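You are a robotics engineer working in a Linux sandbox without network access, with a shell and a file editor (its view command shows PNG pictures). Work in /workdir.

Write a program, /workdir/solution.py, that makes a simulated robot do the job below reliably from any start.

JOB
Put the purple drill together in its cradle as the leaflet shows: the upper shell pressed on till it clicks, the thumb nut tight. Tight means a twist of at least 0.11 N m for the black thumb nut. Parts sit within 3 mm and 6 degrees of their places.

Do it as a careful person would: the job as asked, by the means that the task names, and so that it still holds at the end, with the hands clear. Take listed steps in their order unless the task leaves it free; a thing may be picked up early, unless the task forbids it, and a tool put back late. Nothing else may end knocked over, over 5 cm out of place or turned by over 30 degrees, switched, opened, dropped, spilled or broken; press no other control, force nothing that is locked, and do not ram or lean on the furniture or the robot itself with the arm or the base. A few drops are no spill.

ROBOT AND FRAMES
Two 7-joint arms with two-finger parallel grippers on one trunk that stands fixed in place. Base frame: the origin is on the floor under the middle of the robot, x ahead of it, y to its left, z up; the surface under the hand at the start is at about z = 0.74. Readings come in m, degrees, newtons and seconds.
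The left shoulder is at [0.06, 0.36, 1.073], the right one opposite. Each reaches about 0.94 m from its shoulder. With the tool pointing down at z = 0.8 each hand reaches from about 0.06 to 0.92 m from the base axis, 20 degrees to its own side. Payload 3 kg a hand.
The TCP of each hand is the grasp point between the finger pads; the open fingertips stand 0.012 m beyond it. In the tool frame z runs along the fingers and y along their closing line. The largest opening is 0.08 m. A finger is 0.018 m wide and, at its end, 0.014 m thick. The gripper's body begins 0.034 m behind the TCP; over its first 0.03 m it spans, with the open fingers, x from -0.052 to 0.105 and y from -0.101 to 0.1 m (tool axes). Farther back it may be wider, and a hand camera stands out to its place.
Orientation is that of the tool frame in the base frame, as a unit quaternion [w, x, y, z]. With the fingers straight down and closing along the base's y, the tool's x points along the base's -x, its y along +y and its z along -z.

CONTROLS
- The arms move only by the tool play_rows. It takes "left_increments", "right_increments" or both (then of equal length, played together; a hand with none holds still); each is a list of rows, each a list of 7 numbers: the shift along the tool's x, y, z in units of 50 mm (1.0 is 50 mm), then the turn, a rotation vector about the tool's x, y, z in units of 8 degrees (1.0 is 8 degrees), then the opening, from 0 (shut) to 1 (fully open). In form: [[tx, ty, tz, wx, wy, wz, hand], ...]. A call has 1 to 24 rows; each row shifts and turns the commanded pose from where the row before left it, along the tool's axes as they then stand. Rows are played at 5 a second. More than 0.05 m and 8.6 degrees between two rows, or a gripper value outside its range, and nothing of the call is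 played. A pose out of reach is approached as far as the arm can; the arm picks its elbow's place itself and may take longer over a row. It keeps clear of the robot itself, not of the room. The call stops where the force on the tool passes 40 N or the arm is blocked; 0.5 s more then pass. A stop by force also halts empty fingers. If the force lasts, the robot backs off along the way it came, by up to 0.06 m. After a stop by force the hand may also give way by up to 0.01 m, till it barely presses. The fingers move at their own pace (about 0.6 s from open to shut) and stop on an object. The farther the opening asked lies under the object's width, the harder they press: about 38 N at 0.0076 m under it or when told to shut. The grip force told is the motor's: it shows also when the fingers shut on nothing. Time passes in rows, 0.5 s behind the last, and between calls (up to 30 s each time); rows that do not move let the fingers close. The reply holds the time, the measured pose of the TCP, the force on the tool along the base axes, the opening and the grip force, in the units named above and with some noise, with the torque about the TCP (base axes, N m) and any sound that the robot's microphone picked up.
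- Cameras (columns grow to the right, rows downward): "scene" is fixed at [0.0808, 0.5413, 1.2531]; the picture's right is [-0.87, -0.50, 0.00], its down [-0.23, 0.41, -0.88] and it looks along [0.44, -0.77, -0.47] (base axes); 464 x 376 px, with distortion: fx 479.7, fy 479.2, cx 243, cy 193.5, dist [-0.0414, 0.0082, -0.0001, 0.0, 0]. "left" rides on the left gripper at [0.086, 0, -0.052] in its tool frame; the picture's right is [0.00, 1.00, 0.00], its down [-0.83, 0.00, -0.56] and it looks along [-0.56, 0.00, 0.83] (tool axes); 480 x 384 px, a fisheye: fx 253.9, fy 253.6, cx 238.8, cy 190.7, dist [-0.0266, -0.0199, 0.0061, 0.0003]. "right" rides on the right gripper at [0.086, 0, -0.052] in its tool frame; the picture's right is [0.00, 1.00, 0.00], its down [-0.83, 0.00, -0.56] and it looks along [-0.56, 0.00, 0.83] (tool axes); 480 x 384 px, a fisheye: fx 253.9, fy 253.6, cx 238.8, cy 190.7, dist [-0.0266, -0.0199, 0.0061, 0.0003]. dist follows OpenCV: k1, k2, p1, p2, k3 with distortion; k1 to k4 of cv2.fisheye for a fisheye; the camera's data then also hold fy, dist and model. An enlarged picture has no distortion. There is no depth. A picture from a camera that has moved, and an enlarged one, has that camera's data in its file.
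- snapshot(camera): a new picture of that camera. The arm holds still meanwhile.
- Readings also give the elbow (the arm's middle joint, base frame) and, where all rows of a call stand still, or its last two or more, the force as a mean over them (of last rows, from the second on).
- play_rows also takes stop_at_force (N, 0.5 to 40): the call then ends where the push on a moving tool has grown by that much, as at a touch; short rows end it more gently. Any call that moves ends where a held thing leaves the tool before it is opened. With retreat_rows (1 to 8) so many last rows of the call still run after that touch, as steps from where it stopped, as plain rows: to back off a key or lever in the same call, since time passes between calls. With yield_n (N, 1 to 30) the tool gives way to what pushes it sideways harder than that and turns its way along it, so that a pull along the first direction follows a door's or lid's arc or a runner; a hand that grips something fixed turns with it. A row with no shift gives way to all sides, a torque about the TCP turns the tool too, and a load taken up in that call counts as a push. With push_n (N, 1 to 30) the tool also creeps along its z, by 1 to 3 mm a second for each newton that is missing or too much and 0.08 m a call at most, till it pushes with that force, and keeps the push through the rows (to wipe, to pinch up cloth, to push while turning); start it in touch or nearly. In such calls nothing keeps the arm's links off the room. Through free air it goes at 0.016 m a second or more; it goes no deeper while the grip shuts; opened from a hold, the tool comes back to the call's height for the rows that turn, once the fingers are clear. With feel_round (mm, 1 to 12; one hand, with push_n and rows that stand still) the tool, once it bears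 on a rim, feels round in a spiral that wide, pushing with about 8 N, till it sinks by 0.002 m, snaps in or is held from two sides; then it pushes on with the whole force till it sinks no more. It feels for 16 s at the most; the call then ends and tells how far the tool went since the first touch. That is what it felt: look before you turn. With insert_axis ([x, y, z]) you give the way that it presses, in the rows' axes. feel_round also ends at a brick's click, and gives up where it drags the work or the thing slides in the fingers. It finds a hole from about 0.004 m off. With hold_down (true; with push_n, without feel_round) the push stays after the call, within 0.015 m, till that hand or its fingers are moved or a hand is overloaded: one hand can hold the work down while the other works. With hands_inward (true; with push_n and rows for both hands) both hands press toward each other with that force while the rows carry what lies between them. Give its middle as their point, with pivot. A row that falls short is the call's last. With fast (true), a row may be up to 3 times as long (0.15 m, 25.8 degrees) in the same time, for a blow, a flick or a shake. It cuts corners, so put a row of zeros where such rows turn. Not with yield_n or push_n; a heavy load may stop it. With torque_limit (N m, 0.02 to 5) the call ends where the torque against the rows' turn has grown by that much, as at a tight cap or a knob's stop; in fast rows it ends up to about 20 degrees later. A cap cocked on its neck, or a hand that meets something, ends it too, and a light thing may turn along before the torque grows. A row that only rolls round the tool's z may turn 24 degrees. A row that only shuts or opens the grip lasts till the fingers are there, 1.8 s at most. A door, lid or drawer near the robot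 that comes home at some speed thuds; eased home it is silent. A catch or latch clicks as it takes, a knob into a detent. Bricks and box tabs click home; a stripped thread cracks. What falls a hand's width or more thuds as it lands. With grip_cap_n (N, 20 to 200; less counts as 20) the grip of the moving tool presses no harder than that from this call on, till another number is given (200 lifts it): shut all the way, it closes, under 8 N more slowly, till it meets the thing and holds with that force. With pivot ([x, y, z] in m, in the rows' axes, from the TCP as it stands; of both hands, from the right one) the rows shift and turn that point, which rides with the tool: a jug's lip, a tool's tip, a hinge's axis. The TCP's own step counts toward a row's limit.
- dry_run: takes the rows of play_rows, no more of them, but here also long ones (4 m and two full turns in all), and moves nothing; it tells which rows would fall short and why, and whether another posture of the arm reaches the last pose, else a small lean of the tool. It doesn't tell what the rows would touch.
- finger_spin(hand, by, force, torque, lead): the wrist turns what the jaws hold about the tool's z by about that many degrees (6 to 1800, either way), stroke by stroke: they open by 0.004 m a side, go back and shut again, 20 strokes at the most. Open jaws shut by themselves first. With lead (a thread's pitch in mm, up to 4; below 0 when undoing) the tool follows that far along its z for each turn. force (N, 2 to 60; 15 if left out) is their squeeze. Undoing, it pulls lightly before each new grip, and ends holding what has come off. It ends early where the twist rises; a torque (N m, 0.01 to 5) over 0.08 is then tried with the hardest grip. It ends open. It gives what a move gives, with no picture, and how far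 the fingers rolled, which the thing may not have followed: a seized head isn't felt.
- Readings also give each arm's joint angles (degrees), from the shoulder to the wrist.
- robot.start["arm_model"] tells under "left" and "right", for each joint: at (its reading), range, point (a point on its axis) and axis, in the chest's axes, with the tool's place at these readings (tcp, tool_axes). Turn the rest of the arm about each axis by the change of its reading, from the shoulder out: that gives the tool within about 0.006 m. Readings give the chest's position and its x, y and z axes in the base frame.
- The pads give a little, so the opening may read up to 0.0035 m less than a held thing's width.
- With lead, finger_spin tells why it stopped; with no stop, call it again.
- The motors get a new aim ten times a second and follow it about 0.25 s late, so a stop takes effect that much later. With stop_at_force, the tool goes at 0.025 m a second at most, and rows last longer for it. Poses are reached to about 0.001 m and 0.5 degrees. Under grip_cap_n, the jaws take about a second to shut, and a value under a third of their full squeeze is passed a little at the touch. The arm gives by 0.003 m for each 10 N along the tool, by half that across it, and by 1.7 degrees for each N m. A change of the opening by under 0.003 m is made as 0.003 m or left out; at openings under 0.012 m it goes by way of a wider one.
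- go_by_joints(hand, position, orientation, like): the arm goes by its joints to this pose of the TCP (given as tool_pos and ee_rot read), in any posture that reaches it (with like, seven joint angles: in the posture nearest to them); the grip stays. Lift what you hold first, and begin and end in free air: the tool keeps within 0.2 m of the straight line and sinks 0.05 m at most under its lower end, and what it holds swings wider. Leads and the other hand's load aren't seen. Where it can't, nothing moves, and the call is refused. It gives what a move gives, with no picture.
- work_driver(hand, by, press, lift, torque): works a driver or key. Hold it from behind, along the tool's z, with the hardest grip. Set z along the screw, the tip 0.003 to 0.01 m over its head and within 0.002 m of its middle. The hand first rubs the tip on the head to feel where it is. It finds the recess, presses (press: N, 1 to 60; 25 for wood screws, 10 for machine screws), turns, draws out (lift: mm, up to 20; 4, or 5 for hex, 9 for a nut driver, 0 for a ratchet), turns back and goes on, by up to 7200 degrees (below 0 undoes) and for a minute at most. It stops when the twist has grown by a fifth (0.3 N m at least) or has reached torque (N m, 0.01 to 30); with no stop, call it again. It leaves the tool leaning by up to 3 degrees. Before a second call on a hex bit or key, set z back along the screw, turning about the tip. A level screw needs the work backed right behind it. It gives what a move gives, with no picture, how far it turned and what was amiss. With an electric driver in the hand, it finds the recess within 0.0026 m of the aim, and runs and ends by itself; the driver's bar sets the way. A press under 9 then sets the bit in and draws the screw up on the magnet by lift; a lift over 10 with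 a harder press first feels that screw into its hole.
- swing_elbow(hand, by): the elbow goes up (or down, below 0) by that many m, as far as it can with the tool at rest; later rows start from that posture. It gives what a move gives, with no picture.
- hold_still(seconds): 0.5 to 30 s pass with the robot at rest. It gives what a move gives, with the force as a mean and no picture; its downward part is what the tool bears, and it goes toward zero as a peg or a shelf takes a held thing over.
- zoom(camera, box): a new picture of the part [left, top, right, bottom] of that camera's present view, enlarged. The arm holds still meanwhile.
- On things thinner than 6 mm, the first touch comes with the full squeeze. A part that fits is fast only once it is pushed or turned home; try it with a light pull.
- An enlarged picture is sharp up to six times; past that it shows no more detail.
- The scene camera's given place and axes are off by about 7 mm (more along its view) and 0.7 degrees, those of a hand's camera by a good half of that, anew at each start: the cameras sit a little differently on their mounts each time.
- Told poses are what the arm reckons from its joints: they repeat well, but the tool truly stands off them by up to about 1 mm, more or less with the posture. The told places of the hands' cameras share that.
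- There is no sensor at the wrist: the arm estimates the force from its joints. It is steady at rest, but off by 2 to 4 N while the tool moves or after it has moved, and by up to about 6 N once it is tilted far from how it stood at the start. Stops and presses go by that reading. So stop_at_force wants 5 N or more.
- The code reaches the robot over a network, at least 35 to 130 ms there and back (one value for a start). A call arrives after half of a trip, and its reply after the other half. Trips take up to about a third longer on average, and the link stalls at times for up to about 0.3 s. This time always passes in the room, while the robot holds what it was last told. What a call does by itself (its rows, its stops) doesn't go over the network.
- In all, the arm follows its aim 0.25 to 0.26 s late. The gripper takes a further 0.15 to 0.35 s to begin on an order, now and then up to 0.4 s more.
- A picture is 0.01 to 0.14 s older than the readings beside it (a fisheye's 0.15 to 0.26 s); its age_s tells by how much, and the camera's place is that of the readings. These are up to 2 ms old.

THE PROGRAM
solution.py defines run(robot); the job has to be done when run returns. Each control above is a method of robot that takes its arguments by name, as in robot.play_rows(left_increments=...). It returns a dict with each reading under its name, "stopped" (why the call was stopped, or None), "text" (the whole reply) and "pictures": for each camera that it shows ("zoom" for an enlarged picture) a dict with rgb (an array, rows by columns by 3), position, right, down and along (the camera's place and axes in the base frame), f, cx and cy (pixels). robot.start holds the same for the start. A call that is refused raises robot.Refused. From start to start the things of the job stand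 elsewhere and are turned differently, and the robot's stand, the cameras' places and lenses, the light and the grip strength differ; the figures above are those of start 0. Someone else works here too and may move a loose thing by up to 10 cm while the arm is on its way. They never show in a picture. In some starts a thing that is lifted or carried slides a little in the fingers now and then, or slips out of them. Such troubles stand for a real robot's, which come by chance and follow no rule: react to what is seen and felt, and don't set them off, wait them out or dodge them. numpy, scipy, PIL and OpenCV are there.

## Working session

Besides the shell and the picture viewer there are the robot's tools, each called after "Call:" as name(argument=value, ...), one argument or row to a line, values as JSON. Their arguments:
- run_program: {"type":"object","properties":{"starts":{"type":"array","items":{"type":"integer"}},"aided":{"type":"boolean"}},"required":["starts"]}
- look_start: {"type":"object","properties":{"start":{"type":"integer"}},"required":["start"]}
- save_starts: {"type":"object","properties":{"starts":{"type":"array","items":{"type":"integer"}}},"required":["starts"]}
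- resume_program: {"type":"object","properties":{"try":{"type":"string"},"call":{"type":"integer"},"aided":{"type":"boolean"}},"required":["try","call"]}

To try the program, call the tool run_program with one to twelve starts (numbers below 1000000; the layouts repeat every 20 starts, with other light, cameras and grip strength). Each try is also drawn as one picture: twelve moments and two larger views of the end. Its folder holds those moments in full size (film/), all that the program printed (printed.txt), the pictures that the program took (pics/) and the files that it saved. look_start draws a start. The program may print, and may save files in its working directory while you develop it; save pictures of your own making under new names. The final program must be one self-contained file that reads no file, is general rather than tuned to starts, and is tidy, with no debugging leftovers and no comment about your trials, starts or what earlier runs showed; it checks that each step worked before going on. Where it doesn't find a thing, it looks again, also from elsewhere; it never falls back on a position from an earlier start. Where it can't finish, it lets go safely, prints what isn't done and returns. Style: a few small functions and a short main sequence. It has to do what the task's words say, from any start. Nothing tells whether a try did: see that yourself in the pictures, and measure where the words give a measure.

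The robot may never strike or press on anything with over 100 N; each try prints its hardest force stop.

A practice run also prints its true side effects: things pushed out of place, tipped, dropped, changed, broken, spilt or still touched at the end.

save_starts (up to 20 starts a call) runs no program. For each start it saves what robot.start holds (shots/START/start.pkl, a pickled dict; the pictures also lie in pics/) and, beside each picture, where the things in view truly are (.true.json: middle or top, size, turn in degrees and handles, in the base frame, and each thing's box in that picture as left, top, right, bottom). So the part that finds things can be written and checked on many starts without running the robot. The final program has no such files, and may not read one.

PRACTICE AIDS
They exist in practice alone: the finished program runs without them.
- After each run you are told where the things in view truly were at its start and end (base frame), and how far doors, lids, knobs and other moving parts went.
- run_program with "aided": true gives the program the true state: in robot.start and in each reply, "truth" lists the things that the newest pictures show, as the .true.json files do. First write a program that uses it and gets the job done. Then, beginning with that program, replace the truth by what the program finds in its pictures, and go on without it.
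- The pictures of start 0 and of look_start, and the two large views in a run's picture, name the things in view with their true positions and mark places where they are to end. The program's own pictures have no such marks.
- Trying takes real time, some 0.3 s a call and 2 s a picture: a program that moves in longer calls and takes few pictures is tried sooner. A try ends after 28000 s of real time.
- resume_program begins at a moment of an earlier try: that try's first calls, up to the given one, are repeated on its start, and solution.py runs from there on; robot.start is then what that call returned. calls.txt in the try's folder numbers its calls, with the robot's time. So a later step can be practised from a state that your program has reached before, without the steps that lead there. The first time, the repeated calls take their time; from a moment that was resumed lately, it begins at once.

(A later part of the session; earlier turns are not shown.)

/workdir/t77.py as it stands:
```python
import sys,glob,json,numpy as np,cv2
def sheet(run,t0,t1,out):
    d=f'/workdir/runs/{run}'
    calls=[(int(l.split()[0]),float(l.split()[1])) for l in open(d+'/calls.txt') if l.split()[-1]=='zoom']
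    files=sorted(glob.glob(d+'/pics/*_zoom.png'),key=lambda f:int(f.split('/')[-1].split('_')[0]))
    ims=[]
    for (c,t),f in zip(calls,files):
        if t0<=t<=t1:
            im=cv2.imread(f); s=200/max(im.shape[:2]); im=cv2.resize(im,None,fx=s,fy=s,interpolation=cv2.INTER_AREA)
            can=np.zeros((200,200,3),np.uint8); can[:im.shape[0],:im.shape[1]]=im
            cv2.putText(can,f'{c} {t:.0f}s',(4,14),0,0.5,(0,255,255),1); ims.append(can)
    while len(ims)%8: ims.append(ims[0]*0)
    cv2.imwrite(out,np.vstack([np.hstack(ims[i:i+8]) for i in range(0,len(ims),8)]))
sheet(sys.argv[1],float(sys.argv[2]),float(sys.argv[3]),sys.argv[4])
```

Call:
resume_program(
  try="037_start170",
  call=495,
)

```text
start 170: the program ran to its end; ended at 1485 s after 416 calls; force stops 0; side effects: none; picture: runs/044_start170/film.png
truly, at the start (base frame, m): drill motor middle [0.776, -0.099, 0.758], turned -85.0 degrees; drill gearbox middle [0.74, -0.435, 0.762], turned -145.0 degrees; trigger switch middle [0.468, -0.432, 0.752], turned 121.0 degrees; speed control board middle [0.7, 0.048, 0.751], turned -177.0 degrees; contact block middle [0.768, -0.181, 0.751], turned -40.0 degrees; work light middle [0.688, -0.27, 0.75], turned 29.0 degrees; direction slider middle [0.482, -0.164, 0.769], turned -79.0 degrees; bit holder middle [0.622, -0.23, 0.746], turned -67.0 degrees; upper drill shell middle [0.509, 0.111, 0.755], turned -156.0 degrees; black thumb nut middle [0.76, -0.242, 0.749], turned 15.0 degrees; battery cell middle [0.538, 0.293, 0.766], turned 90.0 degrees; battery cell middle [0.592, 0.293, 0.766], turned 90.0 degrees; cell stand middle [0.565, 0.32, 0.748], turned -90.0 degrees; battery cell middle [0.538, 0.347,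 0.766], turned 90.0 degrees; battery cell middle [0.592, 0.347, 0.766], turned 90.0 degrees; slider stand middle [0.482, -0.164, 0.752], turned -79.0 degrees
truly, at the end (base frame, m): drill motor middle [0.691, -0.08, 0.779], turned -90.0 degrees; drill gearbox middle [0.691, -0.181, 0.779], turned -90.0 degrees; trigger switch middle [0.636, -0.112, 0.779], turned -90.0 degrees; speed control board middle [0.589, -0.085, 0.779], turned 90.0 degrees; contact block middle [0.532, -0.091, 0.779], turned -90.0 degrees; work light middle [0.543, -0.139, 0.779], turned -90.0 degrees; direction slider middle [0.66, -0.105, 0.779], turned -90.0 degrees; bit holder middle [0.561, -0.3, 0.746], turned 0.0 degrees; upper drill shell middle [0.621, -0.103, 0.794], turned -90.0 degrees; black thumb nut middle [0.76, -0.242, 0.749], turned 15.0 degrees; battery cell middle [0.538, 0.347, 0.766], turned 90.0 degrees; battery cell middle [0.538, 0.293, 0.766], turned 90.0 degrees; battery case middle [0.6, 0.488, 0.761], turned -90.0 degrees; battery cell middle [0.592, 0.347, 0.766], turned 90.0 degrees; battery cell middle [0.538, 0.633, 0.766], turned 90.0 degrees; cell stand middle [0.565, 0.32, 0.748], turned -90.0 degrees
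Mishap: test drop
Mishap: test drop
Mishap: the fingers did not close on the upper shell
Mishap: the fingers did not close on the upper shell
```

```bash
cd /workdir; grep -v "settle\|search" runs/044_start170/log.txt | cut -c1-190 | head -130
```

```text
#497 [422s] place upper shell
  #497 [424s] locate upper shell
    spot upper shell [ 509.1  110.7  739.7   -0.     0.  -156.6] 
  plan right cost 2 pitch 0 roll 0 w 44 open 56 lift 0 seat goal [ 620.5 -103.   778.6   -0.    -0.   -90.1]
  #507 fit1 LOWER_SHELL moved [ 0.6  0.1 -0.1  0.  -0.  -0.4] merit 0.75
  #507 [444s] put_in upper shell
    #507 [444s] take upper shell
      #512 sight2 [ 0.4  0.  -0.1 -0.  -0.  -0. ] [0.84, 0.84, 0.84, 0.5, 0.83, 0.41, 0.38] 
      #517 play_rows {'stop_at_force': 9} STOP: None F [0.2, -0.3, 1.1] pos [0.5144, 0.1345, 0.7548] op 0.056 []
      #520 fit3 UPPER_SHELL moved [-0.1 -0.   0.1  0.  -0.   0. ] merit 0.84
      #523 fit4 UPPER_SHELL moved [ 0.3 -0.1  0.1  0.  -0.1  0.1] merit 0.86
      held vs plan [-0.1 -0.2 -0.1  0.  -0.1  0. ] opening 42.8 
    #529 hold5 same [-0.  -0.  -0.1 -0.1 -0.1 -0. ] upper shell shift 0.19 [0.87, 0.87, 0.87, 0.57, 0.57, 0.86, 0.87] op 42.8 ratio 1.01
    NOTE drop upper shell [-42.2  12.   67.5  -0.1   0.1  19.6]
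    !! Mishap test drop
  !! Mishap test drop
#535 [482s] recover
#541 [488s] place upper shell
  #541 [488s] locate upper shell
    #541 [488s] find upper shell
      #559 recognise6 [589.6 -30.2 782.9 -10.2  94.1  32.7] [0.49]
      not here upper shell [632.5 -60.8 739.6   0.    0.    0. ] tilt 0 upset True 
      #574 recognise7 [620.8 -31.  790.1 -28.  -10.1 -67.8] [0.73]
      FOUND upper shell [620.8 -31.  790.1 -28.  -10.1 -67.8] tilt 28 upset True 
  plan right cost 1 pitch 0 roll 0 w 44 open 56 lift 0 set down goal [600.  120.  739.6  -0.   -0.  -90. ]
  #574 [684s] take upper shell
    #579 sight8 [ 0.4 -0.3 -0.2  0.   0.  -0. ] [0.82, 0.82, 0.82, 0.51, 0.82, 0.43, 0.41] 
    #585 play_rows {'stop_at_force': 9} STOP: None F [1.6, -0.1, -0.3] pos [0.5986, -0.0175, 0.8034] op 0.0564 []
    #590 fit9 UPPER_SHELL moved [-0.  -0.1  0.1  0.   0.  -0. ] merit 0.82
    #593 fit10 UPPER_SHELL moved [ 0.2  0.2  0.   0.1  0.1 -0. ] merit 0.72
    held vs plan [ 0.3  0.3 -0.1  0.   0.2  0.3] opening 43.2 
  #594 [728s] set_down upper shell
    #599 hold11 same [ 0.1 -0.1 -0.4  0.1 -0.2  0.1] upper shell shift 0.41 [0.79, 0.79, 0.79, 0.79, 0.79, 0.79, 0.79] op 43.2 ratio 1.1
    #600 play_rows {'stop_at_force': 8} STOP: the force on the tool changed by as much as was asked; the commanded p F [0.8, -1.8, 1.3] pos [0.58, 0.135, 0.7543] op 0.0432 []
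    #601 play_rows {'stop_at_force': 8} STOP: None F [0.5, -1.7, -0.9] pos [0.5801, 0.1348, 0.7552] op 0.0432 []
    #601 [741s] let_go
  #604 [744s] locate upper shell
    spot upper shell [600.  120.2 739.7  -0.    0.  -90. ] 
  plan right cost 4 pitch 0 roll 0 w 44 open 56 lift 0 seat goal [ 620.5 -103.   778.6   -0.    -0.   -90.1]
  #616 fit12 LOWER_SHELL moved [ 0.3 -0.2  0.   0.   0.  -0.3] merit 0.61
  #616 [767s] put_in upper shell
    #616 [767s] take upper shell
      #621 sight13 [ 0.1 -0.3  0.1  0.1 -0.  -0. ] [0.82, 0.83, 0.83, 0.82, 0.82, 0.39, 0.82] 
      #624 play_rows {'stop_at_force': 9} STOP: None F [0.1, -1.5, -0.4] pos [0.58, 0.1341, 0.7553] op 0.056 []
      #628 fit14 UPPER_SHELL moved [ 0.1 -0.   0.1  0.1 -0.   0. ] merit 0.82
      #631 fit15 UPPER_SHELL moved [ 0.4 -0.1 -0.   0.  -0.   0.2] merit 0.80
      held vs plan [ 0.6  0.5 -0.1  0.2 -0.3  0.1] opening 42.8 
    #638 hold16 same [-0.1 -0.   0.2  0.1  0.   0. ] upper shell shift 0.14 [0.78, 0.78, 0.78, 0.78, 0.78, 0.77, 0.78] op 42.8 ratio 0.97
    NOTE drop upper shell [ 40.9 -79.4  66.4   0.3  -0.2  -0.6]
    !! Mishap test drop
  !! Mishap test drop
#644 [805s] recover
#650 [811s] place upper shell
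  #650 [811s] locate upper shell
    #650 [811s] find upper shell
      #669 recognise17 [ 458.7 -187.7  777.1 -118.   -38.8  -68.6] [0.68]
      not here upper shell [ 541.2 -143.6  739.6    0.     0.     0. ] tilt 0 upset True 
      #684 recognise18 [ 458.9 -195.5  757.    31.1   12.4 -106.5] [0.59]
      FOUND upper shell [ 450.6 -200.8  769.    10.3   18.5 -106.5] tilt 18 upset True 
  plan left cost 8 pitch 0 roll 0 w 44 open 56 lift 0 set down goal [600.  120.  739.6  -0.   -0.  -90. ]
  #684 [1047s] take upper shell
    #692 sight19 [-0.5  0.7  0.   0.  -0.  -0. ] [0.43, 0.42, 0.4, 0.37, 0.33, 0.33, 0.34] 
    #699 play_rows {'stop_at_force': 9} STOP: None F [-0.9, 0.1, 1.0] pos [0.4375, -0.1859, 0.7913] op 0.056 []
    #705 fit20 UPPER_SHELL moved [-0.1 -0.3  0.2  0.1 -0.  -0.1] merit 0.34
    #708 fit21 UPPER_SHELL moved [-0.9 -0.7 -0.4 -0.1 -0.   0.1] merit 0.21
    #708 [1091s] let_go
    !! Mishap the fingers did not close on the upper shell
  !! Mishap the fingers did not close on the upper shell
#711 [1094s] recover
#717 [1099s] place upper shell
  #717 [1099s] locate upper shell
    #717 [1099s] find upper shell
      #739 recognise22 [ 454.3 -198.7  764.2   14.6   14.5 -107.1] [0.57]
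      FOUND upper shell [ 454.3 -198.7  764.2   14.6   14.5 -107.1] tilt 18 upset True 
  plan right cost 9 pitch 0 roll 0 w 45 open 57 lift 0 set down goal [600.  120.  739.6  -0.   -0.  -90. ]
  #739 [1220s] take upper shell
    #744 sight23 [-0.3  0.7 -0.   0.1  0.  -0.3] [0.46, 0.42, 0.42, 0.32, 0.29, 0.29, 0.26] 
    #747 play_rows {'stop_at_force': 9} STOP: None F [1.6, -2.6, -0.2] pos [0.4238, -0.1761, 0.7858] op 0.0576 []
    #753 fit24 UPPER_SHELL moved [-0.1 -0.5 -0.1  0.4 -0.1 -0.1] merit 0.37
    #756 fit25 UPPER_SHELL moved [ 0.1 -1.3 -0.  -0.1 -0.1  0.7] merit 0.20
    #756 [1260s] let_go
    !! Mishap the fingers did not close on the upper shell
  !! Mishap the fingers did not close on the upper shell
#759 [1263s] recover
#765 [1269s] place upper shell
  #765 [1269s] locate upper shell
    #765 [1269s] find upper shell
      #785 recognise26 [ 455.5 -198.7  760.3   16.4   11.3 -107.4] [0.67]
      FOUND upper shell [ 455.5 -198.7  760.3   16.4   11.3 -107.4] tilt 17 upset True 
  plan left cost 9 pitch 0 roll 0 w 44 open 56 lift 0 set down goal [600.  100.  739.6  -0.   -0.  -90. ]
  #785 [1397s] take upper shell
    #793 sight27 [-0.6  1.3 -0.2  0.  -0.  -0.1] [0.66, 0.66, 0.66, 0.66, 0.4, 0.42, 0.66] 
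    #804 play_rows {'stop_at_force': 9} STOP: None F [-1.5, -0.5, 2.0] pos [0.4408, -0.183, 0.7797] op 0.056 []
    #807 fit28 UPPER_SHELL moved [ 0.2  0.3 -1.2  0.9 -0.2  0. ] merit 0.66
    #810 fit29 UPPER_SHELL moved [ 0.4 -0.   0.1  0.2 -0.2  0.1] merit 0.68
    held vs plan [ 0.1 -0.  -1.2  1.1 -0.4  0.2] opening 42.8 
  #811 [1445s] set_down upper shell
    #817 hold30 SLID [ 0.3  0.1  2.3  0.2  1.4 -0.1] upper shell shift 3.48 [0.86, 0.86, 0.86, 0.48, 0.49, 0.59, 0.54] op 42.8 ratio 1.26
    #821 play_rows {'stop_at_force': 8} STOP: None F [-0.5, -0.7, -0.3] pos [0.5454, 0.1002, 0.7604] op 0.0428 []
    #821 [1469s] let_go
  #824 [1472s] locate upper shell
    spot upper shell [560.1 119.6 739.7  -0.    0.    0. ] 
  plan left cost 6 pitch 0 roll 0 w 44 open 56 lift 0 seat goal [ 621.6 -103.5  778.6    0.    -0.2  -89.9]
  #840 fit31 LOWER_SHELL moved [ 0.3 -0.1 -0.1 -0.  -0.  -0.5] merit 0.72
  #840 [1507s] put_in upper shell
    #840 [1507s] take upper shell
      #845 sight32 [ 0.4 -0.1 -0.  -0.  -0.   0.1] [0.88, 0.88, 0.88, 0.88, 0.6, 0.57, 0.88] 
      #848 play_rows {'stop_at_force': 9} STOP: None F [-0.4, -0.8, 1.4] pos [0.5458, 0.0997, 0.7559] op 0.056 []
      #851 fit33 UPPER_SHELL moved [-0.2 -0.   0.  -0.1 -0.1  0.1] merit 0.87
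      #854 fit34 UPPER_SHELL moved [ 0.7 -0.  -0.  -0.1 -0.1  0.2] merit 0.88
      held vs plan [ 0.1  0.4 -0.   0.1 -0.3  0.6] opening 42.8 
    #860 hold35 same [-0.  -0.   0.1  0.   0.1 -0. ] upper shell shift 0.14 [0.87, 0.87, 0.87, 0.62, 0.87, 0.68, 0.87] op 42.8 ratio 0.99
    #868 play_rows {'stop_at_force': 7} STOP: the force on the tool changed by as much as was asked; the commanded p F [-1.6, -1.5, -1.3] pos [0.6013, -0.0892, 0.8103] op 0.0428 []
    #871 hold36 SLID [-0.3 -0.  -0.2  0.2  2.2 -0.3] upper shell shift 2.8 [0.53, 0.87, 0.87, 0.63, 0.87, 0.63, 0.87] op 42.8 ratio 0.98
    #884 play_rows {'stop_at_force': 7} STOP: None F [-1.5, -0.4, 0.5] pos [0.602, -0.0888, 0.8] op 0.0428 []
    #885 play_rows {'stop_at_force': 7} STOP: None F [-1.0, 0.3, -0.3] pos [0.6021, -0.0892, 0.7982] op 0.0428 []
    lowered [ 0.2  0.6  3.6 -0.  -0.1  0.2] lift 0
    #885 [1580s] let_go
    #890 inspect37 upper shell [ 0.9  0.5  1.1 -0.1 -0.  -0.2] 0.86  
CHECKPOINT 890
#890 [1587s] press_shut upper shell
  #890 [1587s] press
    #898 play_rows {'stop_at_force': 30} STOP: the force on the tool changed by as much as was asked; the commanded p F [-1.4, -3.6, 4.9] pos [0.6355, -0.0974, 0.8138] op 0.0 ['heard: snap']
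  #901 inspect38 upper shell [ 0.8  1.1  0.4 -0.  -0.1 -0.4] 0.83  
#901 [1614s] withdraw
  #901 [1614s] recover
END 911 1625s
```

```bash
cd /workdir && ps aux --sort=-%cpu | head -4 | cut -c1-160; cat src/[a-f]_*.py > solution.py && python -c "import solution; print('ok')"; awk 'length>120' solution.py | wc -l; grep -c "test drop\|_log\|pickle\|open(" solution.py; diff -r src_bak12 src | grep -c '^[<>]'
```

```text
USER       PID %CPU %MEM    VSZ   RSS TTY      STAT START   TIME COMMAND
root         1  0.5  0.3  67136 14768 ?        S<Ll Dec24   6:24 /process_api --firecracker-init --addr 0.0.0.0:2024 --max-ws-buffer-size 32768 --block-local-co
root     12282  0.3  0.0      0     0 ?        I    12:36   1:23 [kdamond.0]
ok
0
0
44
```

Call:
run_program(
  starts=[252,253,254,255,256,257,258,259,263,270],
)

```text
start 252: the program ran to its end; ended at 1318 s after 802 calls; force stops 0; side effects: none; picture: runs/045_start252/film.png
truly, at the start (base frame, m): drill motor middle [0.745, -0.158, 0.758], turned 87.0 degrees; drill gearbox middle [0.889, -0.326, 0.762], turned 7.0 degrees; trigger switch middle [0.697, -0.321, 0.752], turned -38.0 degrees; speed control board middle [0.587, -0.175, 0.751], turned -161.0 degrees; contact block middle [0.509, -0.236, 0.751], turned 153.0 degrees; work light middle [0.865, -0.134, 0.75], turned -144.0 degrees; direction slider middle [0.565, -0.086, 0.769], turned -64.0 degrees; bit holder middle [0.857, -0.419, 0.746], turned -180.0 degrees; upper drill shell middle [0.733, 0.167, 0.755], turned -82.0 degrees; black thumb nut middle [0.64, -0.015, 0.749], turned -159.0 degrees; slider stand middle [0.565, -0.086, 0.752], turned -64.0 degrees; lower drill shell middle [0.771, -0.003, 0.79],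 turned -90.0 degrees; battery cell middle [0.688, 0.393, 0.766], turned 90.0 degrees; battery cell middle [0.742, 0.393, 0.766], turned 90.0 degrees; battery cell middle [0.688, 0.447, 0.766], turned 90.0 degrees; cell stand middle [0.715, 0.42, 0.748], turned -90.0 degrees
truly, at the end (base frame, m): drill motor middle [0.84, 0.021, 0.779], turned -89.0 degrees; drill gearbox middle [0.839, -0.08, 0.779], turned -91.0 degrees; trigger switch middle [0.785, -0.012, 0.779], turned -90.0 degrees; speed control board middle [0.737, 0.015, 0.779], turned -89.0 degrees; contact block middle [0.681, 0.009, 0.779], turned -89.0 degrees; direction slider middle [0.81, -0.003, 0.779], turned -90.0 degrees; bit holder middle [0.692, 0.02, 0.806], turned -90.0 degrees; upper drill shell middle [0.77, -0.003, 0.794], turned -90.0 degrees; black thumb nut middle [0.692, 0.044, 0.822], turned -88.0 degrees; battery cell middle [0.688, 0.447, 0.766], turned 90.0 degrees; battery cell middle [0.688, 0.393, 0.766], turned 90.0 degrees
Mishap: the speed board is not where it was
The drill is together.

start 253: the program ran to its end; ended at 1069 s after 683 calls; force stops 0; side effects: none; picture: runs/045_start253/film.png
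truly, at the start (base frame, m): drill motor middle [0.759, 0.023, 0.758], turned 71.0 degrees; drill gearbox middle [0.664, -0.354, 0.762], turned -108.0 degrees; trigger switch middle [0.436, -0.106, 0.752], turned 12.0 degrees; speed control board middle [0.486, -0.371, 0.751], turned 126.0 degrees; contact block middle [0.708, -0.241, 0.751], turned 45.0 degrees; work light middle [0.732, -0.517, 0.75], turned 43.0 degrees; direction slider middle [0.529, -0.272, 0.769], turned -86.0 degrees; bit holder middle [0.575, -0.478, 0.746], turned 10.0 degrees; upper drill shell middle [0.531, 0.079, 0.755], turned -92.0 degrees; black thumb nut middle [0.762, -0.321, 0.749], turned 36.0 degrees; slider stand middle [0.529, -0.272, 0.752], turned -86.0 degrees; battery cell middle [0.592, 0.293, 0.766], turned 90.0 degrees; battery cell middle [0.538, 0.293, 0.766], turned 90.0 degrees; lower drill shell middle [0.621, -0.103, 0.79], turned -90.0 degrees; battery cover middle [0.705, 0.32, 0.776], turned -90.0 degrees; battery cell middle [0.592, 0.347, 0.766], turned 90.0 degrees
truly, at the end (base frame, m): drill motor middle [0.69, -0.078, 0.779], turned -90.0 degrees; drill gearbox middle [0.69, -0.18, 0.779], turned -90.0 degrees; trigger switch middle [0.635, -0.111, 0.779], turned -90.0 degrees; speed control board middle [0.588, -0.084, 0.779], turned 90.0 degrees; contact block middle [0.532, -0.09, 0.779], turned -90.0 degrees; work light middle [0.542, -0.138, 0.779], turned -90.0 degrees; direction slider middle [0.66, -0.103, 0.779], turned -90.0 degrees; bit holder middle [0.541, -0.079, 0.806], turned -91.0 degrees; upper drill shell middle [0.62, -0.102, 0.794], turned -90.0 degrees; black thumb nut middle [0.542, -0.056, 0.822], turned 138.0 degrees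; battery cell middle [0.538, 0.347, 0.766], turned 90.0 degrees; battery cell middle [0.538, 0.293, 0.766], turned 90.0 degrees; battery case middle [0.6, 0.488, 0.761], turned -90.0 degrees; battery cell middle [0.592, 0.347, 0.766], turned 90.0 degrees; battery cell middle [0.538, 0.633, 0.766], turned 90.0 degrees; cell stand middle [0.565, 0.32, 0.748], turned -90.0 degrees
The drill is together.

start 254: the program ran to its end; ended at 1064 s after 713 calls; force stops 0; side effects: none; picture: runs/045_start254/film.png
truly, at the start (base frame, m): drill motor middle [0.84, -0.227, 0.758], turned -169.0 degrees; drill gearbox middle [0.813, -0.339, 0.762], turned -41.0 degrees; trigger switch middle [0.52, -0.365, 0.752], turned 39.0 degrees; speed control board middle [0.533, -0.235, 0.751], turned 110.0 degrees; contact block middle [0.693, -0.205, 0.751], turned -86.0 degrees; work light middle [0.641, -0.2, 0.75], turned -59.0 degrees; direction slider middle [0.497, -0.121, 0.769], turned -96.0 degrees; bit holder middle [0.697, -0.357, 0.746], turned 19.0 degrees; upper drill shell middle [0.72, 0.176, 0.755], turned 23.0 degrees; black thumb nut middle [0.633, -0.244, 0.749], turned -178.0 degrees; slider stand middle [0.497, -0.121, 0.752], turned -96.0 degrees; lower drill shell middle [0.721, -0.053, 0.79], turned -90.0 degrees; battery cell middle [0.638, 0.343, 0.766], turned 90.0 degrees; battery cell middle [0.692, 0.343, 0.766], turned 90.0 degrees; battery cell middle [0.638, 0.397, 0.766], turned 90.0 degrees; cell stand middle [0.665, 0.37, 0.748], turned -90.0 degrees
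truly, at the end (base frame, m): drill motor middle [0.79, -0.029, 0.779], turned -91.0 degrees; drill gearbox middle [0.789, -0.131, 0.779], turned -91.0 degrees; trigger switch middle [0.735, -0.062, 0.779], turned -91.0 degrees; speed control board middle [0.688, -0.035, 0.779], turned -90.0 degrees; contact block middle [0.631, -0.04, 0.779], turned -91.0 degrees; work light middle [0.641, -0.088, 0.779], turned -90.0 degrees; direction slider middle [0.76, -0.054, 0.779], turned -90.0 degrees; bit holder middle [0.642, -0.029, 0.806], turned -91.0 degrees; upper drill shell middle [0.721, -0.053, 0.794], turned -90.0 degrees; black thumb nut middle [0.643, -0.006, 0.822], turned 79.0 degrees; battery cell middle [0.638, 0.397, 0.766], turned 90.0 degrees; battery cell middle [0.638, 0.343, 0.766], turned 90.0 degrees; battery cell middle [0.692, 0.397, 0.766], turned 90.0 degrees; cell stand middle [0.665, 0.37, 0.748], turned -90.0 degrees; battery cell middle [0.692, 0.343, 0.766], turned 90.0 degrees; battery case middle [0.7, 0.538, 0.761], turned -90.0 degrees
The drill is together.

start 255: the program ran to its end; ended at 1118 s after 739 calls; force stops 0; side effects: none; picture: runs/045_start255/film.png
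truly, at the start (base frame, m): drill motor middle [0.669, -0.318, 0.758], turned 142.0 degrees; drill gearbox middle [0.773, -0.146, 0.762], turned -59.0 degrees; trigger switch middle [0.841, -0.288, 0.752], turned 130.0 degrees; speed control board middle [0.512, 0.071, 0.751], turned 42.0 degrees; contact block middle [0.796, -0.034, 0.751], turned 120.0 degrees; work light middle [0.571, -0.221, 0.75], turned 40.0 degrees; direction slider middle [0.642, -0.105, 0.769], turned -84.0 degrees; bit holder middle [0.544, -0.088, 0.746], turned -123.0 degrees; upper drill shell middle [0.669, 0.343, 0.755], turned -80.0 degrees; black thumb nut middle [0.531, -0.315, 0.749], turned -29.0 degrees; lower drill shell middle [0.67, 0.097, 0.79], turned -90.0 degrees; battery cell middle [0.642, 0.493, 0.766], turned 90.0 degrees; slider stand middle [0.642, -0.105, 0.752], turned -84.0 degrees; battery cell middle [0.588, 0.493, 0.766], turned 90.0 degrees; battery cover middle [0.755, 0.52, 0.776], turned -90.0 degrees; cell stand middle [0.615, 0.52, 0.748], turned -90.0 degrees
truly, at the end (base frame, m): drill motor middle [0.741, 0.121, 0.779], turned -90.0 degrees; drill gearbox middle [0.74, 0.02, 0.779], turned -90.0 degrees; trigger switch middle [0.686, 0.088, 0.779], turned -90.0 degrees; speed control board middle [0.639, 0.116, 0.779], turned -90.0 degrees; contact block middle [0.582, 0.11, 0.779], turned -90.0 degrees; work light middle [0.592, 0.062, 0.779], turned -90.0 degrees; direction slider middle [0.71, 0.096, 0.779], turned 90.0 degrees; bit holder middle [0.592, 0.121, 0.806], turned -90.0 degrees; upper drill shell middle [0.671, 0.098, 0.794], turned -90.0 degrees; black thumb nut middle [0.593, 0.144, 0.822], turned -120.0 degrees; battery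 cell middle [0.588, 0.493, 0.766], turned 90.0 degrees; battery cell middle [0.588, 0.547, 0.766], turned 90.0 degrees; battery cell middle [0.642, 0.493, 0.766], turned 90.0 degrees; cell stand middle [0.615, 0.52, 0.748], turned -90.0 degrees; battery cell middle [0.642, 0.547, 0.766], turned 90.0 degrees
The drill is together.

start 256: the program ran to its end; ended at 1160 s after 739 calls; force stops 0; side effects: none; picture: runs/045_start256/film.png
truly, at the start (base frame, m): drill motor middle [0.725, -0.295, 0.758], turned -153.0 degrees; drill gearbox middle [0.885, -0.329, 0.762], turned -12.0 degrees; trigger switch middle [0.493, -0.271, 0.752], turned -77.0 degrees; speed control board middle [0.838, -0.05, 0.751], turned 158.0 degrees; contact block middle [0.508, -0.035, 0.751], turned -72.0 degrees; work light middle [0.598, -0.422, 0.75], turned -47.0 degrees; direction slider middle [0.509, -0.157, 0.769], turned -71.0 degrees; bit holder middle [0.81, -0.143, 0.746], turned -100.0 degrees; upper drill shell middle [0.692, 0.221, 0.755], turned -78.0 degrees; black thumb nut middle [0.751, -0.127, 0.749], turned 93.0 degrees; lower drill shell middle [0.671, -0.003, 0.79], turned -90.0 degrees; slider stand middle [0.509, -0.157, 0.752], turned -71.0 degrees; battery cell middle [0.642, 0.393, 0.766], turned 90.0 degrees; battery cell middle [0.588, 0.393, 0.766], turned 90.0 degrees; battery cover middle [0.755, 0.42, 0.776], turned -90.0 degrees; cell stand middle [0.615, 0.42, 0.748], turned -90.0 degrees
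truly, at the end (base frame, m): drill motor middle [0.741, 0.02, 0.779], turned -90.0 degrees; drill gearbox middle [0.74, -0.081, 0.779], turned -90.0 degrees; trigger switch middle [0.685, -0.013, 0.779], turned -90.0 degrees; speed control board middle [0.638, 0.015, 0.779], turned -90.0 degrees; contact block middle [0.582, 0.009, 0.779], turned -91.0 degrees; work light middle [0.592, -0.039, 0.779], turned -91.0 degrees; direction slider middle [0.711, -0.004, 0.779], turned -90.0 degrees; bit holder middle [0.592, 0.02, 0.806], turned -92.0 degrees; upper drill shell middle [0.671, -0.003, 0.794], turned -90.0 degrees; black thumb nut middle [0.593, 0.043, 0.822], turned -104.0 degrees; battery cell middle [0.588, 0.447, 0.766], turned 90.0 degrees; battery cell middle [0.588, 0.393, 0.766], turned 90.0 degrees; cell stand middle [0.615, 0.42, 0.748], turned -90.0 degrees; battery cell middle [0.642, 0.447, 0.766], turned 90.0 degrees; battery cell middle [0.642, 0.393, 0.766], turned 90.0 degrees; battery case middle [0.65, 0.588, 0.761], turned -90.0 degrees
The drill is together.

start 257: the program ran to its end; ended at 1405 s after 850 calls; force stops 0; side effects: none; picture: runs/045_start257/film.png
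truly, at the start (base frame, m): drill motor middle [0.486, -0.381, 0.758], turned 165.0 degrees; drill gearbox middle [0.719, -0.334, 0.762], turned -118.0 degrees; trigger switch middle [0.647, -0.449, 0.752], turned -148.0 degrees; speed control board middle [0.798, -0.166, 0.751], turned 142.0 degrees; contact block middle [0.517, -0.03, 0.751], turned 94.0 degrees; work light middle [0.695, -0.227, 0.75], turned -125.0 degrees; direction slider middle [0.638, -0.186, 0.769], turned -98.0 degrees; bit holder middle [0.611, -0.269, 0.746], turned 90.0 degrees; upper drill shell middle [0.644, 0.17, 0.755], turned -138.0 degrees; black thumb nut middle [0.617, -0.333, 0.749], turned 109.0 degrees; battery cell middle [0.588, 0.343, 0.766], turned 90.0 degrees; lower drill shell middle [0.671, -0.053, 0.79], turned -90.0 degrees; battery cell middle [0.642, 0.343, 0.766], turned 90.0 degrees; cell stand middle [0.615, 0.37, 0.748], turned -90.0 degrees; battery cell middle [0.588, 0.397, 0.766], turned 90.0 degrees; battery cell middle [0.642, 0.397, 0.766], turned 90.0 degrees
truly, at the end (base frame, m): drill motor middle [0.74, -0.028, 0.779], turned -90.0 degrees; drill gearbox middle [0.74, -0.129, 0.779], turned -90.0 degrees; trigger switch middle [0.685, -0.062, 0.779], turned -90.0 degrees; speed control board middle [0.638, -0.034, 0.779], turned 90.0 degrees; contact block middle [0.583, -0.04, 0.779], turned -90.0 degrees; work light middle [0.593, -0.088, 0.779], turned -90.0 degrees; direction slider middle [0.71, -0.053, 0.779], turned -90.0 degrees; bit holder middle [0.593, -0.029, 0.806], turned -91.0 degrees; upper drill shell middle [0.671, -0.052, 0.794], turned -90.0 degrees; black thumb nut middle [0.593, -0.006, 0.822], turned 14.0 degrees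; battery cell middle [0.588, 0.397, 0.766], turned 90.0 degrees; battery cell middle [0.588, 0.343, 0.766], turned 90.0 degrees; battery cell middle [0.642, 0.397, 0.766], turned 90.0 degrees; cell stand middle [0.615, 0.37, 0.748], turned -90.0 degrees; battery cell middle [0.642, 0.343, 0.766], turned 90.0 degrees; battery case middle [0.65, 0.538, 0.761], turned -90.0 degrees
Mishap: the contact block slipped out of the fingers
The drill is together.

start 258: the program ran to its end; ended at 1289 s after 806 calls; force stops 0; side effects: none; picture: runs/045_start258/film.png
truly, at the start (base frame, m): drill motor middle [0.505, 0.034, 0.758], turned -46.0 degrees; drill gearbox middle [0.765, -0.36, 0.762], turned 45.0 degrees; trigger switch middle [0.716, -0.174, 0.752], turned -173.0 degrees; speed control board middle [0.822, 0.064, 0.751], turned 80.0 degrees; contact block middle [0.58, -0.254, 0.751], turned 168.0 degrees; work light middle [0.806, 0.017, 0.75], turned 105.0 degrees; direction slider middle [0.583, -0.078, 0.769], turned -86.0 degrees; bit holder middle [0.622, -0.409, 0.746], turned 67.0 degrees; upper drill shell middle [0.657, 0.26, 0.755], turned 142.0 degrees; black thumb nut middle [0.467, -0.114, 0.749], turned 156.0 degrees; lower drill shell middle [0.671, 0.047, 0.79], turned -90.0 degrees; slider stand middle [0.583, -0.078, 0.752], turned -86.0 degrees; battery cell middle [0.588, 0.443, 0.766], turned 90.0 degrees; battery cell middle [0.642, 0.443, 0.766], turned 90.0 degrees
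truly, at the end (base frame, m): drill motor middle [0.741, 0.071, 0.779], turned -90.0 degrees; drill gearbox middle [0.74, -0.031, 0.779], turned -91.0 degrees; trigger switch middle [0.685, 0.039, 0.779], turned -90.0 degrees; speed control board middle [0.638, 0.065, 0.779], turned 89.0 degrees; contact block middle [0.582, 0.059, 0.779], turned -90.0 degrees; work light middle [0.592, 0.011, 0.779], turned -90.0 degrees; direction slider middle [0.71, 0.046, 0.779], turned 90.0 degrees; bit holder middle [0.593, 0.07, 0.806], turned -91.0 degrees; upper drill shell middle [0.671, 0.047, 0.794], turned -91.0 degrees; black thumb nut middle [0.593, 0.094, 0.822], turned 77.0 degrees; battery cell middle [0.588, 0.443, 0.766], turned 90.0 degrees; battery cell middle [0.588, 0.497, 0.766], turned 90.0 degrees; cell stand middle [0.615, 0.47, 0.748], turned -90.0 degrees; battery cell middle [0.642, 0.443, 0.766], turned 90.0 degrees; battery cell middle [0.642, 0.497, 0.766], turned 90.0 degrees; battery case middle [0.65, 0.637, 0.761], turned -90.0 degrees
The drill is together.

start 259: the program ran to its end; ended at 1353 s after 879 calls; force stops 1, the hardest at 40 N; side effects: none; picture: runs/045_start259/film.png
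truly, at the start (base frame, m): drill motor middle [0.429, -0.273, 0.758], turned 106.0 degrees; drill gearbox middle [0.866, -0.051, 0.762], turned 86.0 degrees; trigger switch middle [0.681, -0.266, 0.752], turned 133.0 degrees; speed control board middle [0.743, -0.343, 0.751], turned -129.0 degrees; contact block middle [0.473, -0.142, 0.751], turned -179.0 degrees; work light middle [0.577, 0.014, 0.75], turned -116.0 degrees; direction slider middle [0.509, -0.058, 0.769], turned -112.0 degrees; bit holder middle [0.833, -0.226, 0.746], turned 128.0 degrees; upper drill shell middle [0.635, 0.215, 0.755], turned 142.0 degrees; black thumb nut middle [0.667, -0.132, 0.749], turned 179.0 degrees; slider stand middle [0.509, -0.058, 0.752], turned -112.0 degrees; lower drill shell middle [0.721, -0.003, 0.79], turned -90.0 degrees; battery cell middle [0.638, 0.393, 0.766], turned 90.0 degrees; battery cell middle [0.692, 0.393, 0.766], turned 90.0 degrees; battery cell middle [0.638, 0.447, 0.766], turned 90.0 degrees; cell stand middle [0.665, 0.42, 0.748], turned -90.0 degrees
truly, at the end (base frame, m): drill motor middle [0.79, 0.02, 0.779], turned -90.0 degrees; drill gearbox middle [0.789, -0.081, 0.779], turned -91.0 degrees; trigger switch middle [0.735, -0.013, 0.779], turned -90.0 degrees; speed control board middle [0.688, 0.015, 0.779], turned 90.0 degrees; contact block middle [0.632, 0.009, 0.779], turned -90.0 degrees; work light middle [0.642, -0.038, 0.779], turned -90.0 degrees; direction slider middle [0.76, -0.004, 0.779], turned 90.0 degrees; bit holder middle [0.642, 0.02, 0.806], turned -91.0 degrees; upper drill shell middle [0.721, -0.003, 0.794], turned -90.0 degrees; black thumb nut middle [0.642, 0.043, 0.822], turned 98.0 degrees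; battery cell middle [0.638, 0.447, 0.766], turned 90.0 degrees; battery cell middle [0.638, 0.393, 0.766], turned 90.0 degrees; cell stand middle [0.665, 0.42, 0.748], turned -90.0 degrees; battery cell middle [0.692, 0.447, 0.766], turned 90.0 degrees; battery cell middle [0.692, 0.393, 0.766], turned 90.0 degrees
Mishap: the right arm was stopped: stopped in row 6 (right hand): the held thing left the tool; the commanded pose is now the measured one
The drill is together.

start 263: the program ran to its end; ended at 1177 s after 742 calls; force stops 0; side effects: none; picture: runs/045_start263/film.png
truly, at the start (base frame, m): drill motor middle [0.559, 0.036, 0.758], turned 0.0 degrees; drill gearbox middle [0.893, -0.356, 0.762], turned -142.0 degrees; trigger switch middle [0.693, -0.386, 0.752], turned -165.0 degrees; speed control board middle [0.479, -0.321, 0.751], turned -113.0 degrees; contact block middle [0.596, -0.175, 0.751], turned 159.0 degrees; work light middle [0.575, -0.233, 0.75], turned -116.0 degrees; direction slider middle [0.544, -0.052, 0.769], turned -82.0 degrees; bit holder middle [0.777, -0.314, 0.746], turned 122.0 degrees; upper drill shell middle [0.686, 0.202, 0.755], turned 28.0 degrees; black thumb nut middle [0.675, -0.284, 0.749], turned -54.0 degrees; battery cell middle [0.688, 0.393, 0.766], turned 90.0 degrees; slider stand middle [0.544, -0.052, 0.752], turned -82.0 degrees; battery cell middle [0.742, 0.393, 0.766], turned 90.0 degrees; battery cell middle [0.688, 0.447, 0.766], turned 90.0 degrees; cell stand middle [0.715, 0.42, 0.748], turned -90.0 degrees; battery cell middle [0.742, 0.447, 0.766], turned 90.0 degrees
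truly, at the end (base frame, m): drill motor middle [0.84, 0.02, 0.779], turned -90.0 degrees; drill gearbox middle [0.84, -0.082, 0.779], turned -90.0 degrees; trigger switch middle [0.785, -0.013, 0.779], turned -90.0 degrees; speed control board middle [0.739, 0.015, 0.779], turned 90.0 degrees; contact block middle [0.682, 0.009, 0.779], turned -91.0 degrees; work light middle [0.692, -0.039, 0.779], turned -91.0 degrees; direction slider middle [0.811, -0.004, 0.779], turned -90.0 degrees; bit holder middle [0.692, 0.02, 0.806], turned -90.0 degrees; upper drill shell middle [0.771, -0.004, 0.794], turned -90.0 degrees; black thumb nut middle [0.693, 0.043, 0.822], turned -158.0 degrees; battery cell middle [0.688, 0.447, 0.766], turned 90.0 degrees; battery cell middle [0.688, 0.393, 0.766], turned 90.0 degrees; cell stand middle [0.715, 0.42, 0.748], turned -90.0 degrees
Mishap: the right arm was stopped: stopped in row 17 (right hand): the held thing left the tool; the commanded pose is now the measured one
The drill is together.

start 270: the program ran to its end; ended at 1158 s after 753 calls; force stops 0; side effects: none; picture: runs/045_start270/film.png
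truly, at the start (base frame, m): drill motor middle [0.776, -0.1, 0.758], turned -85.0 degrees; drill gearbox middle [0.74, -0.436, 0.762], turned -145.0 degrees; trigger switch middle [0.468, -0.432, 0.752], turned 121.0 degrees; speed control board middle [0.7, 0.047, 0.751], turned -177.0 degrees; contact block middle [0.768, -0.181, 0.751], turned -40.0 degrees; work light middle [0.687, -0.27, 0.75], turned 29.0 degrees; direction slider middle [0.482, -0.164, 0.769], turned -79.0 degrees; bit holder middle [0.622, -0.231, 0.746], turned -67.0 degrees; upper drill shell middle [0.509, 0.111, 0.755], turned -156.0 degrees; black thumb nut middle [0.76, -0.242, 0.749], turned 15.0 degrees; battery cell middle [0.592, 0.293, 0.766], turned 90.0 degrees; battery cover middle [0.705, 0.32, 0.776], turned -90.0 degrees; battery cell middle [0.538, 0.293, 0.766], turned 90.0 degrees; slider stand middle [0.482, -0.164, 0.752], turned -79.0 degrees; battery cell middle [0.592, 0.347, 0.766], turned 90.0 degrees; cell stand middle [0.565, 0.32, 0.748], turned -90.0 degrees
truly, at the end (base frame, m): drill motor middle [0.691, -0.08, 0.779], turned -90.0 degrees; drill gearbox middle [0.689, -0.181, 0.779], turned -91.0 degrees; trigger switch middle [0.635, -0.113, 0.779], turned -91.0 degrees; speed control board middle [0.588, -0.085, 0.779], turned 89.0 degrees; contact block middle [0.532, -0.09, 0.779], turned -91.0 degrees; work light middle [0.542, -0.138, 0.779], turned -91.0 degrees; direction slider middle [0.66, -0.104, 0.779], turned -90.0 degrees; bit holder middle [0.542, -0.079, 0.806], turned -90.0 degrees; upper drill shell middle [0.62, -0.103, 0.794], turned -91.0 degrees; black thumb nut middle [0.542, -0.056, 0.822], turned 117.0 degrees; battery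 cell middle [0.538, 0.347, 0.766], turned 90.0 degrees; battery cell middle [0.538, 0.293, 0.766], turned 90.0 degrees; battery cell middle [0.592, 0.347, 0.766], turned 90.0 degrees; battery case middle [0.6, 0.487, 0.761], turned -90.0 degrees; battery cell middle [0.538, 0.633, 0.766], turned 90.0 degrees; cell stand middle [0.565, 0.32, 0.748], turned -90.0 degrees
Mishap: the right arm was stopped: stopped in row 3 (right hand): the held thing left the tool; the commanded pose is now the measured one
The drill is together.
```

```bash
cd /workdir; cmp solution.py runs/045_start252/solution.py && echo same; grep -v "play_rows$\|zoom$\|hold_still$\|swing_elbow$" runs/045_start259/calls.txt | head; grep finger_spin runs/045_start252/calls.txt; python t77.py 045_start252 850 1080 tmp/a.png; python t77.py 045_start259 150 1353 tmp/b.png; python -c "
import cv2
im=cv2.imread('tmp/b.png'); print(im.shape); cv2.imwrite('tmp/b.png',cv2.resize(im,None,fx=0.8,fy=0.8,interpolation=cv2.INTER_AREA))"
```

```text
same
850 1220.0 s finger_spin
858 1287.0 s finger_spin
867 1336.8 s finger_spin
782 1191.0 s finger_spin
786 1255.2 s finger_spin
790 1301.1 s finger_spin
(2800, 1600, 3)
```

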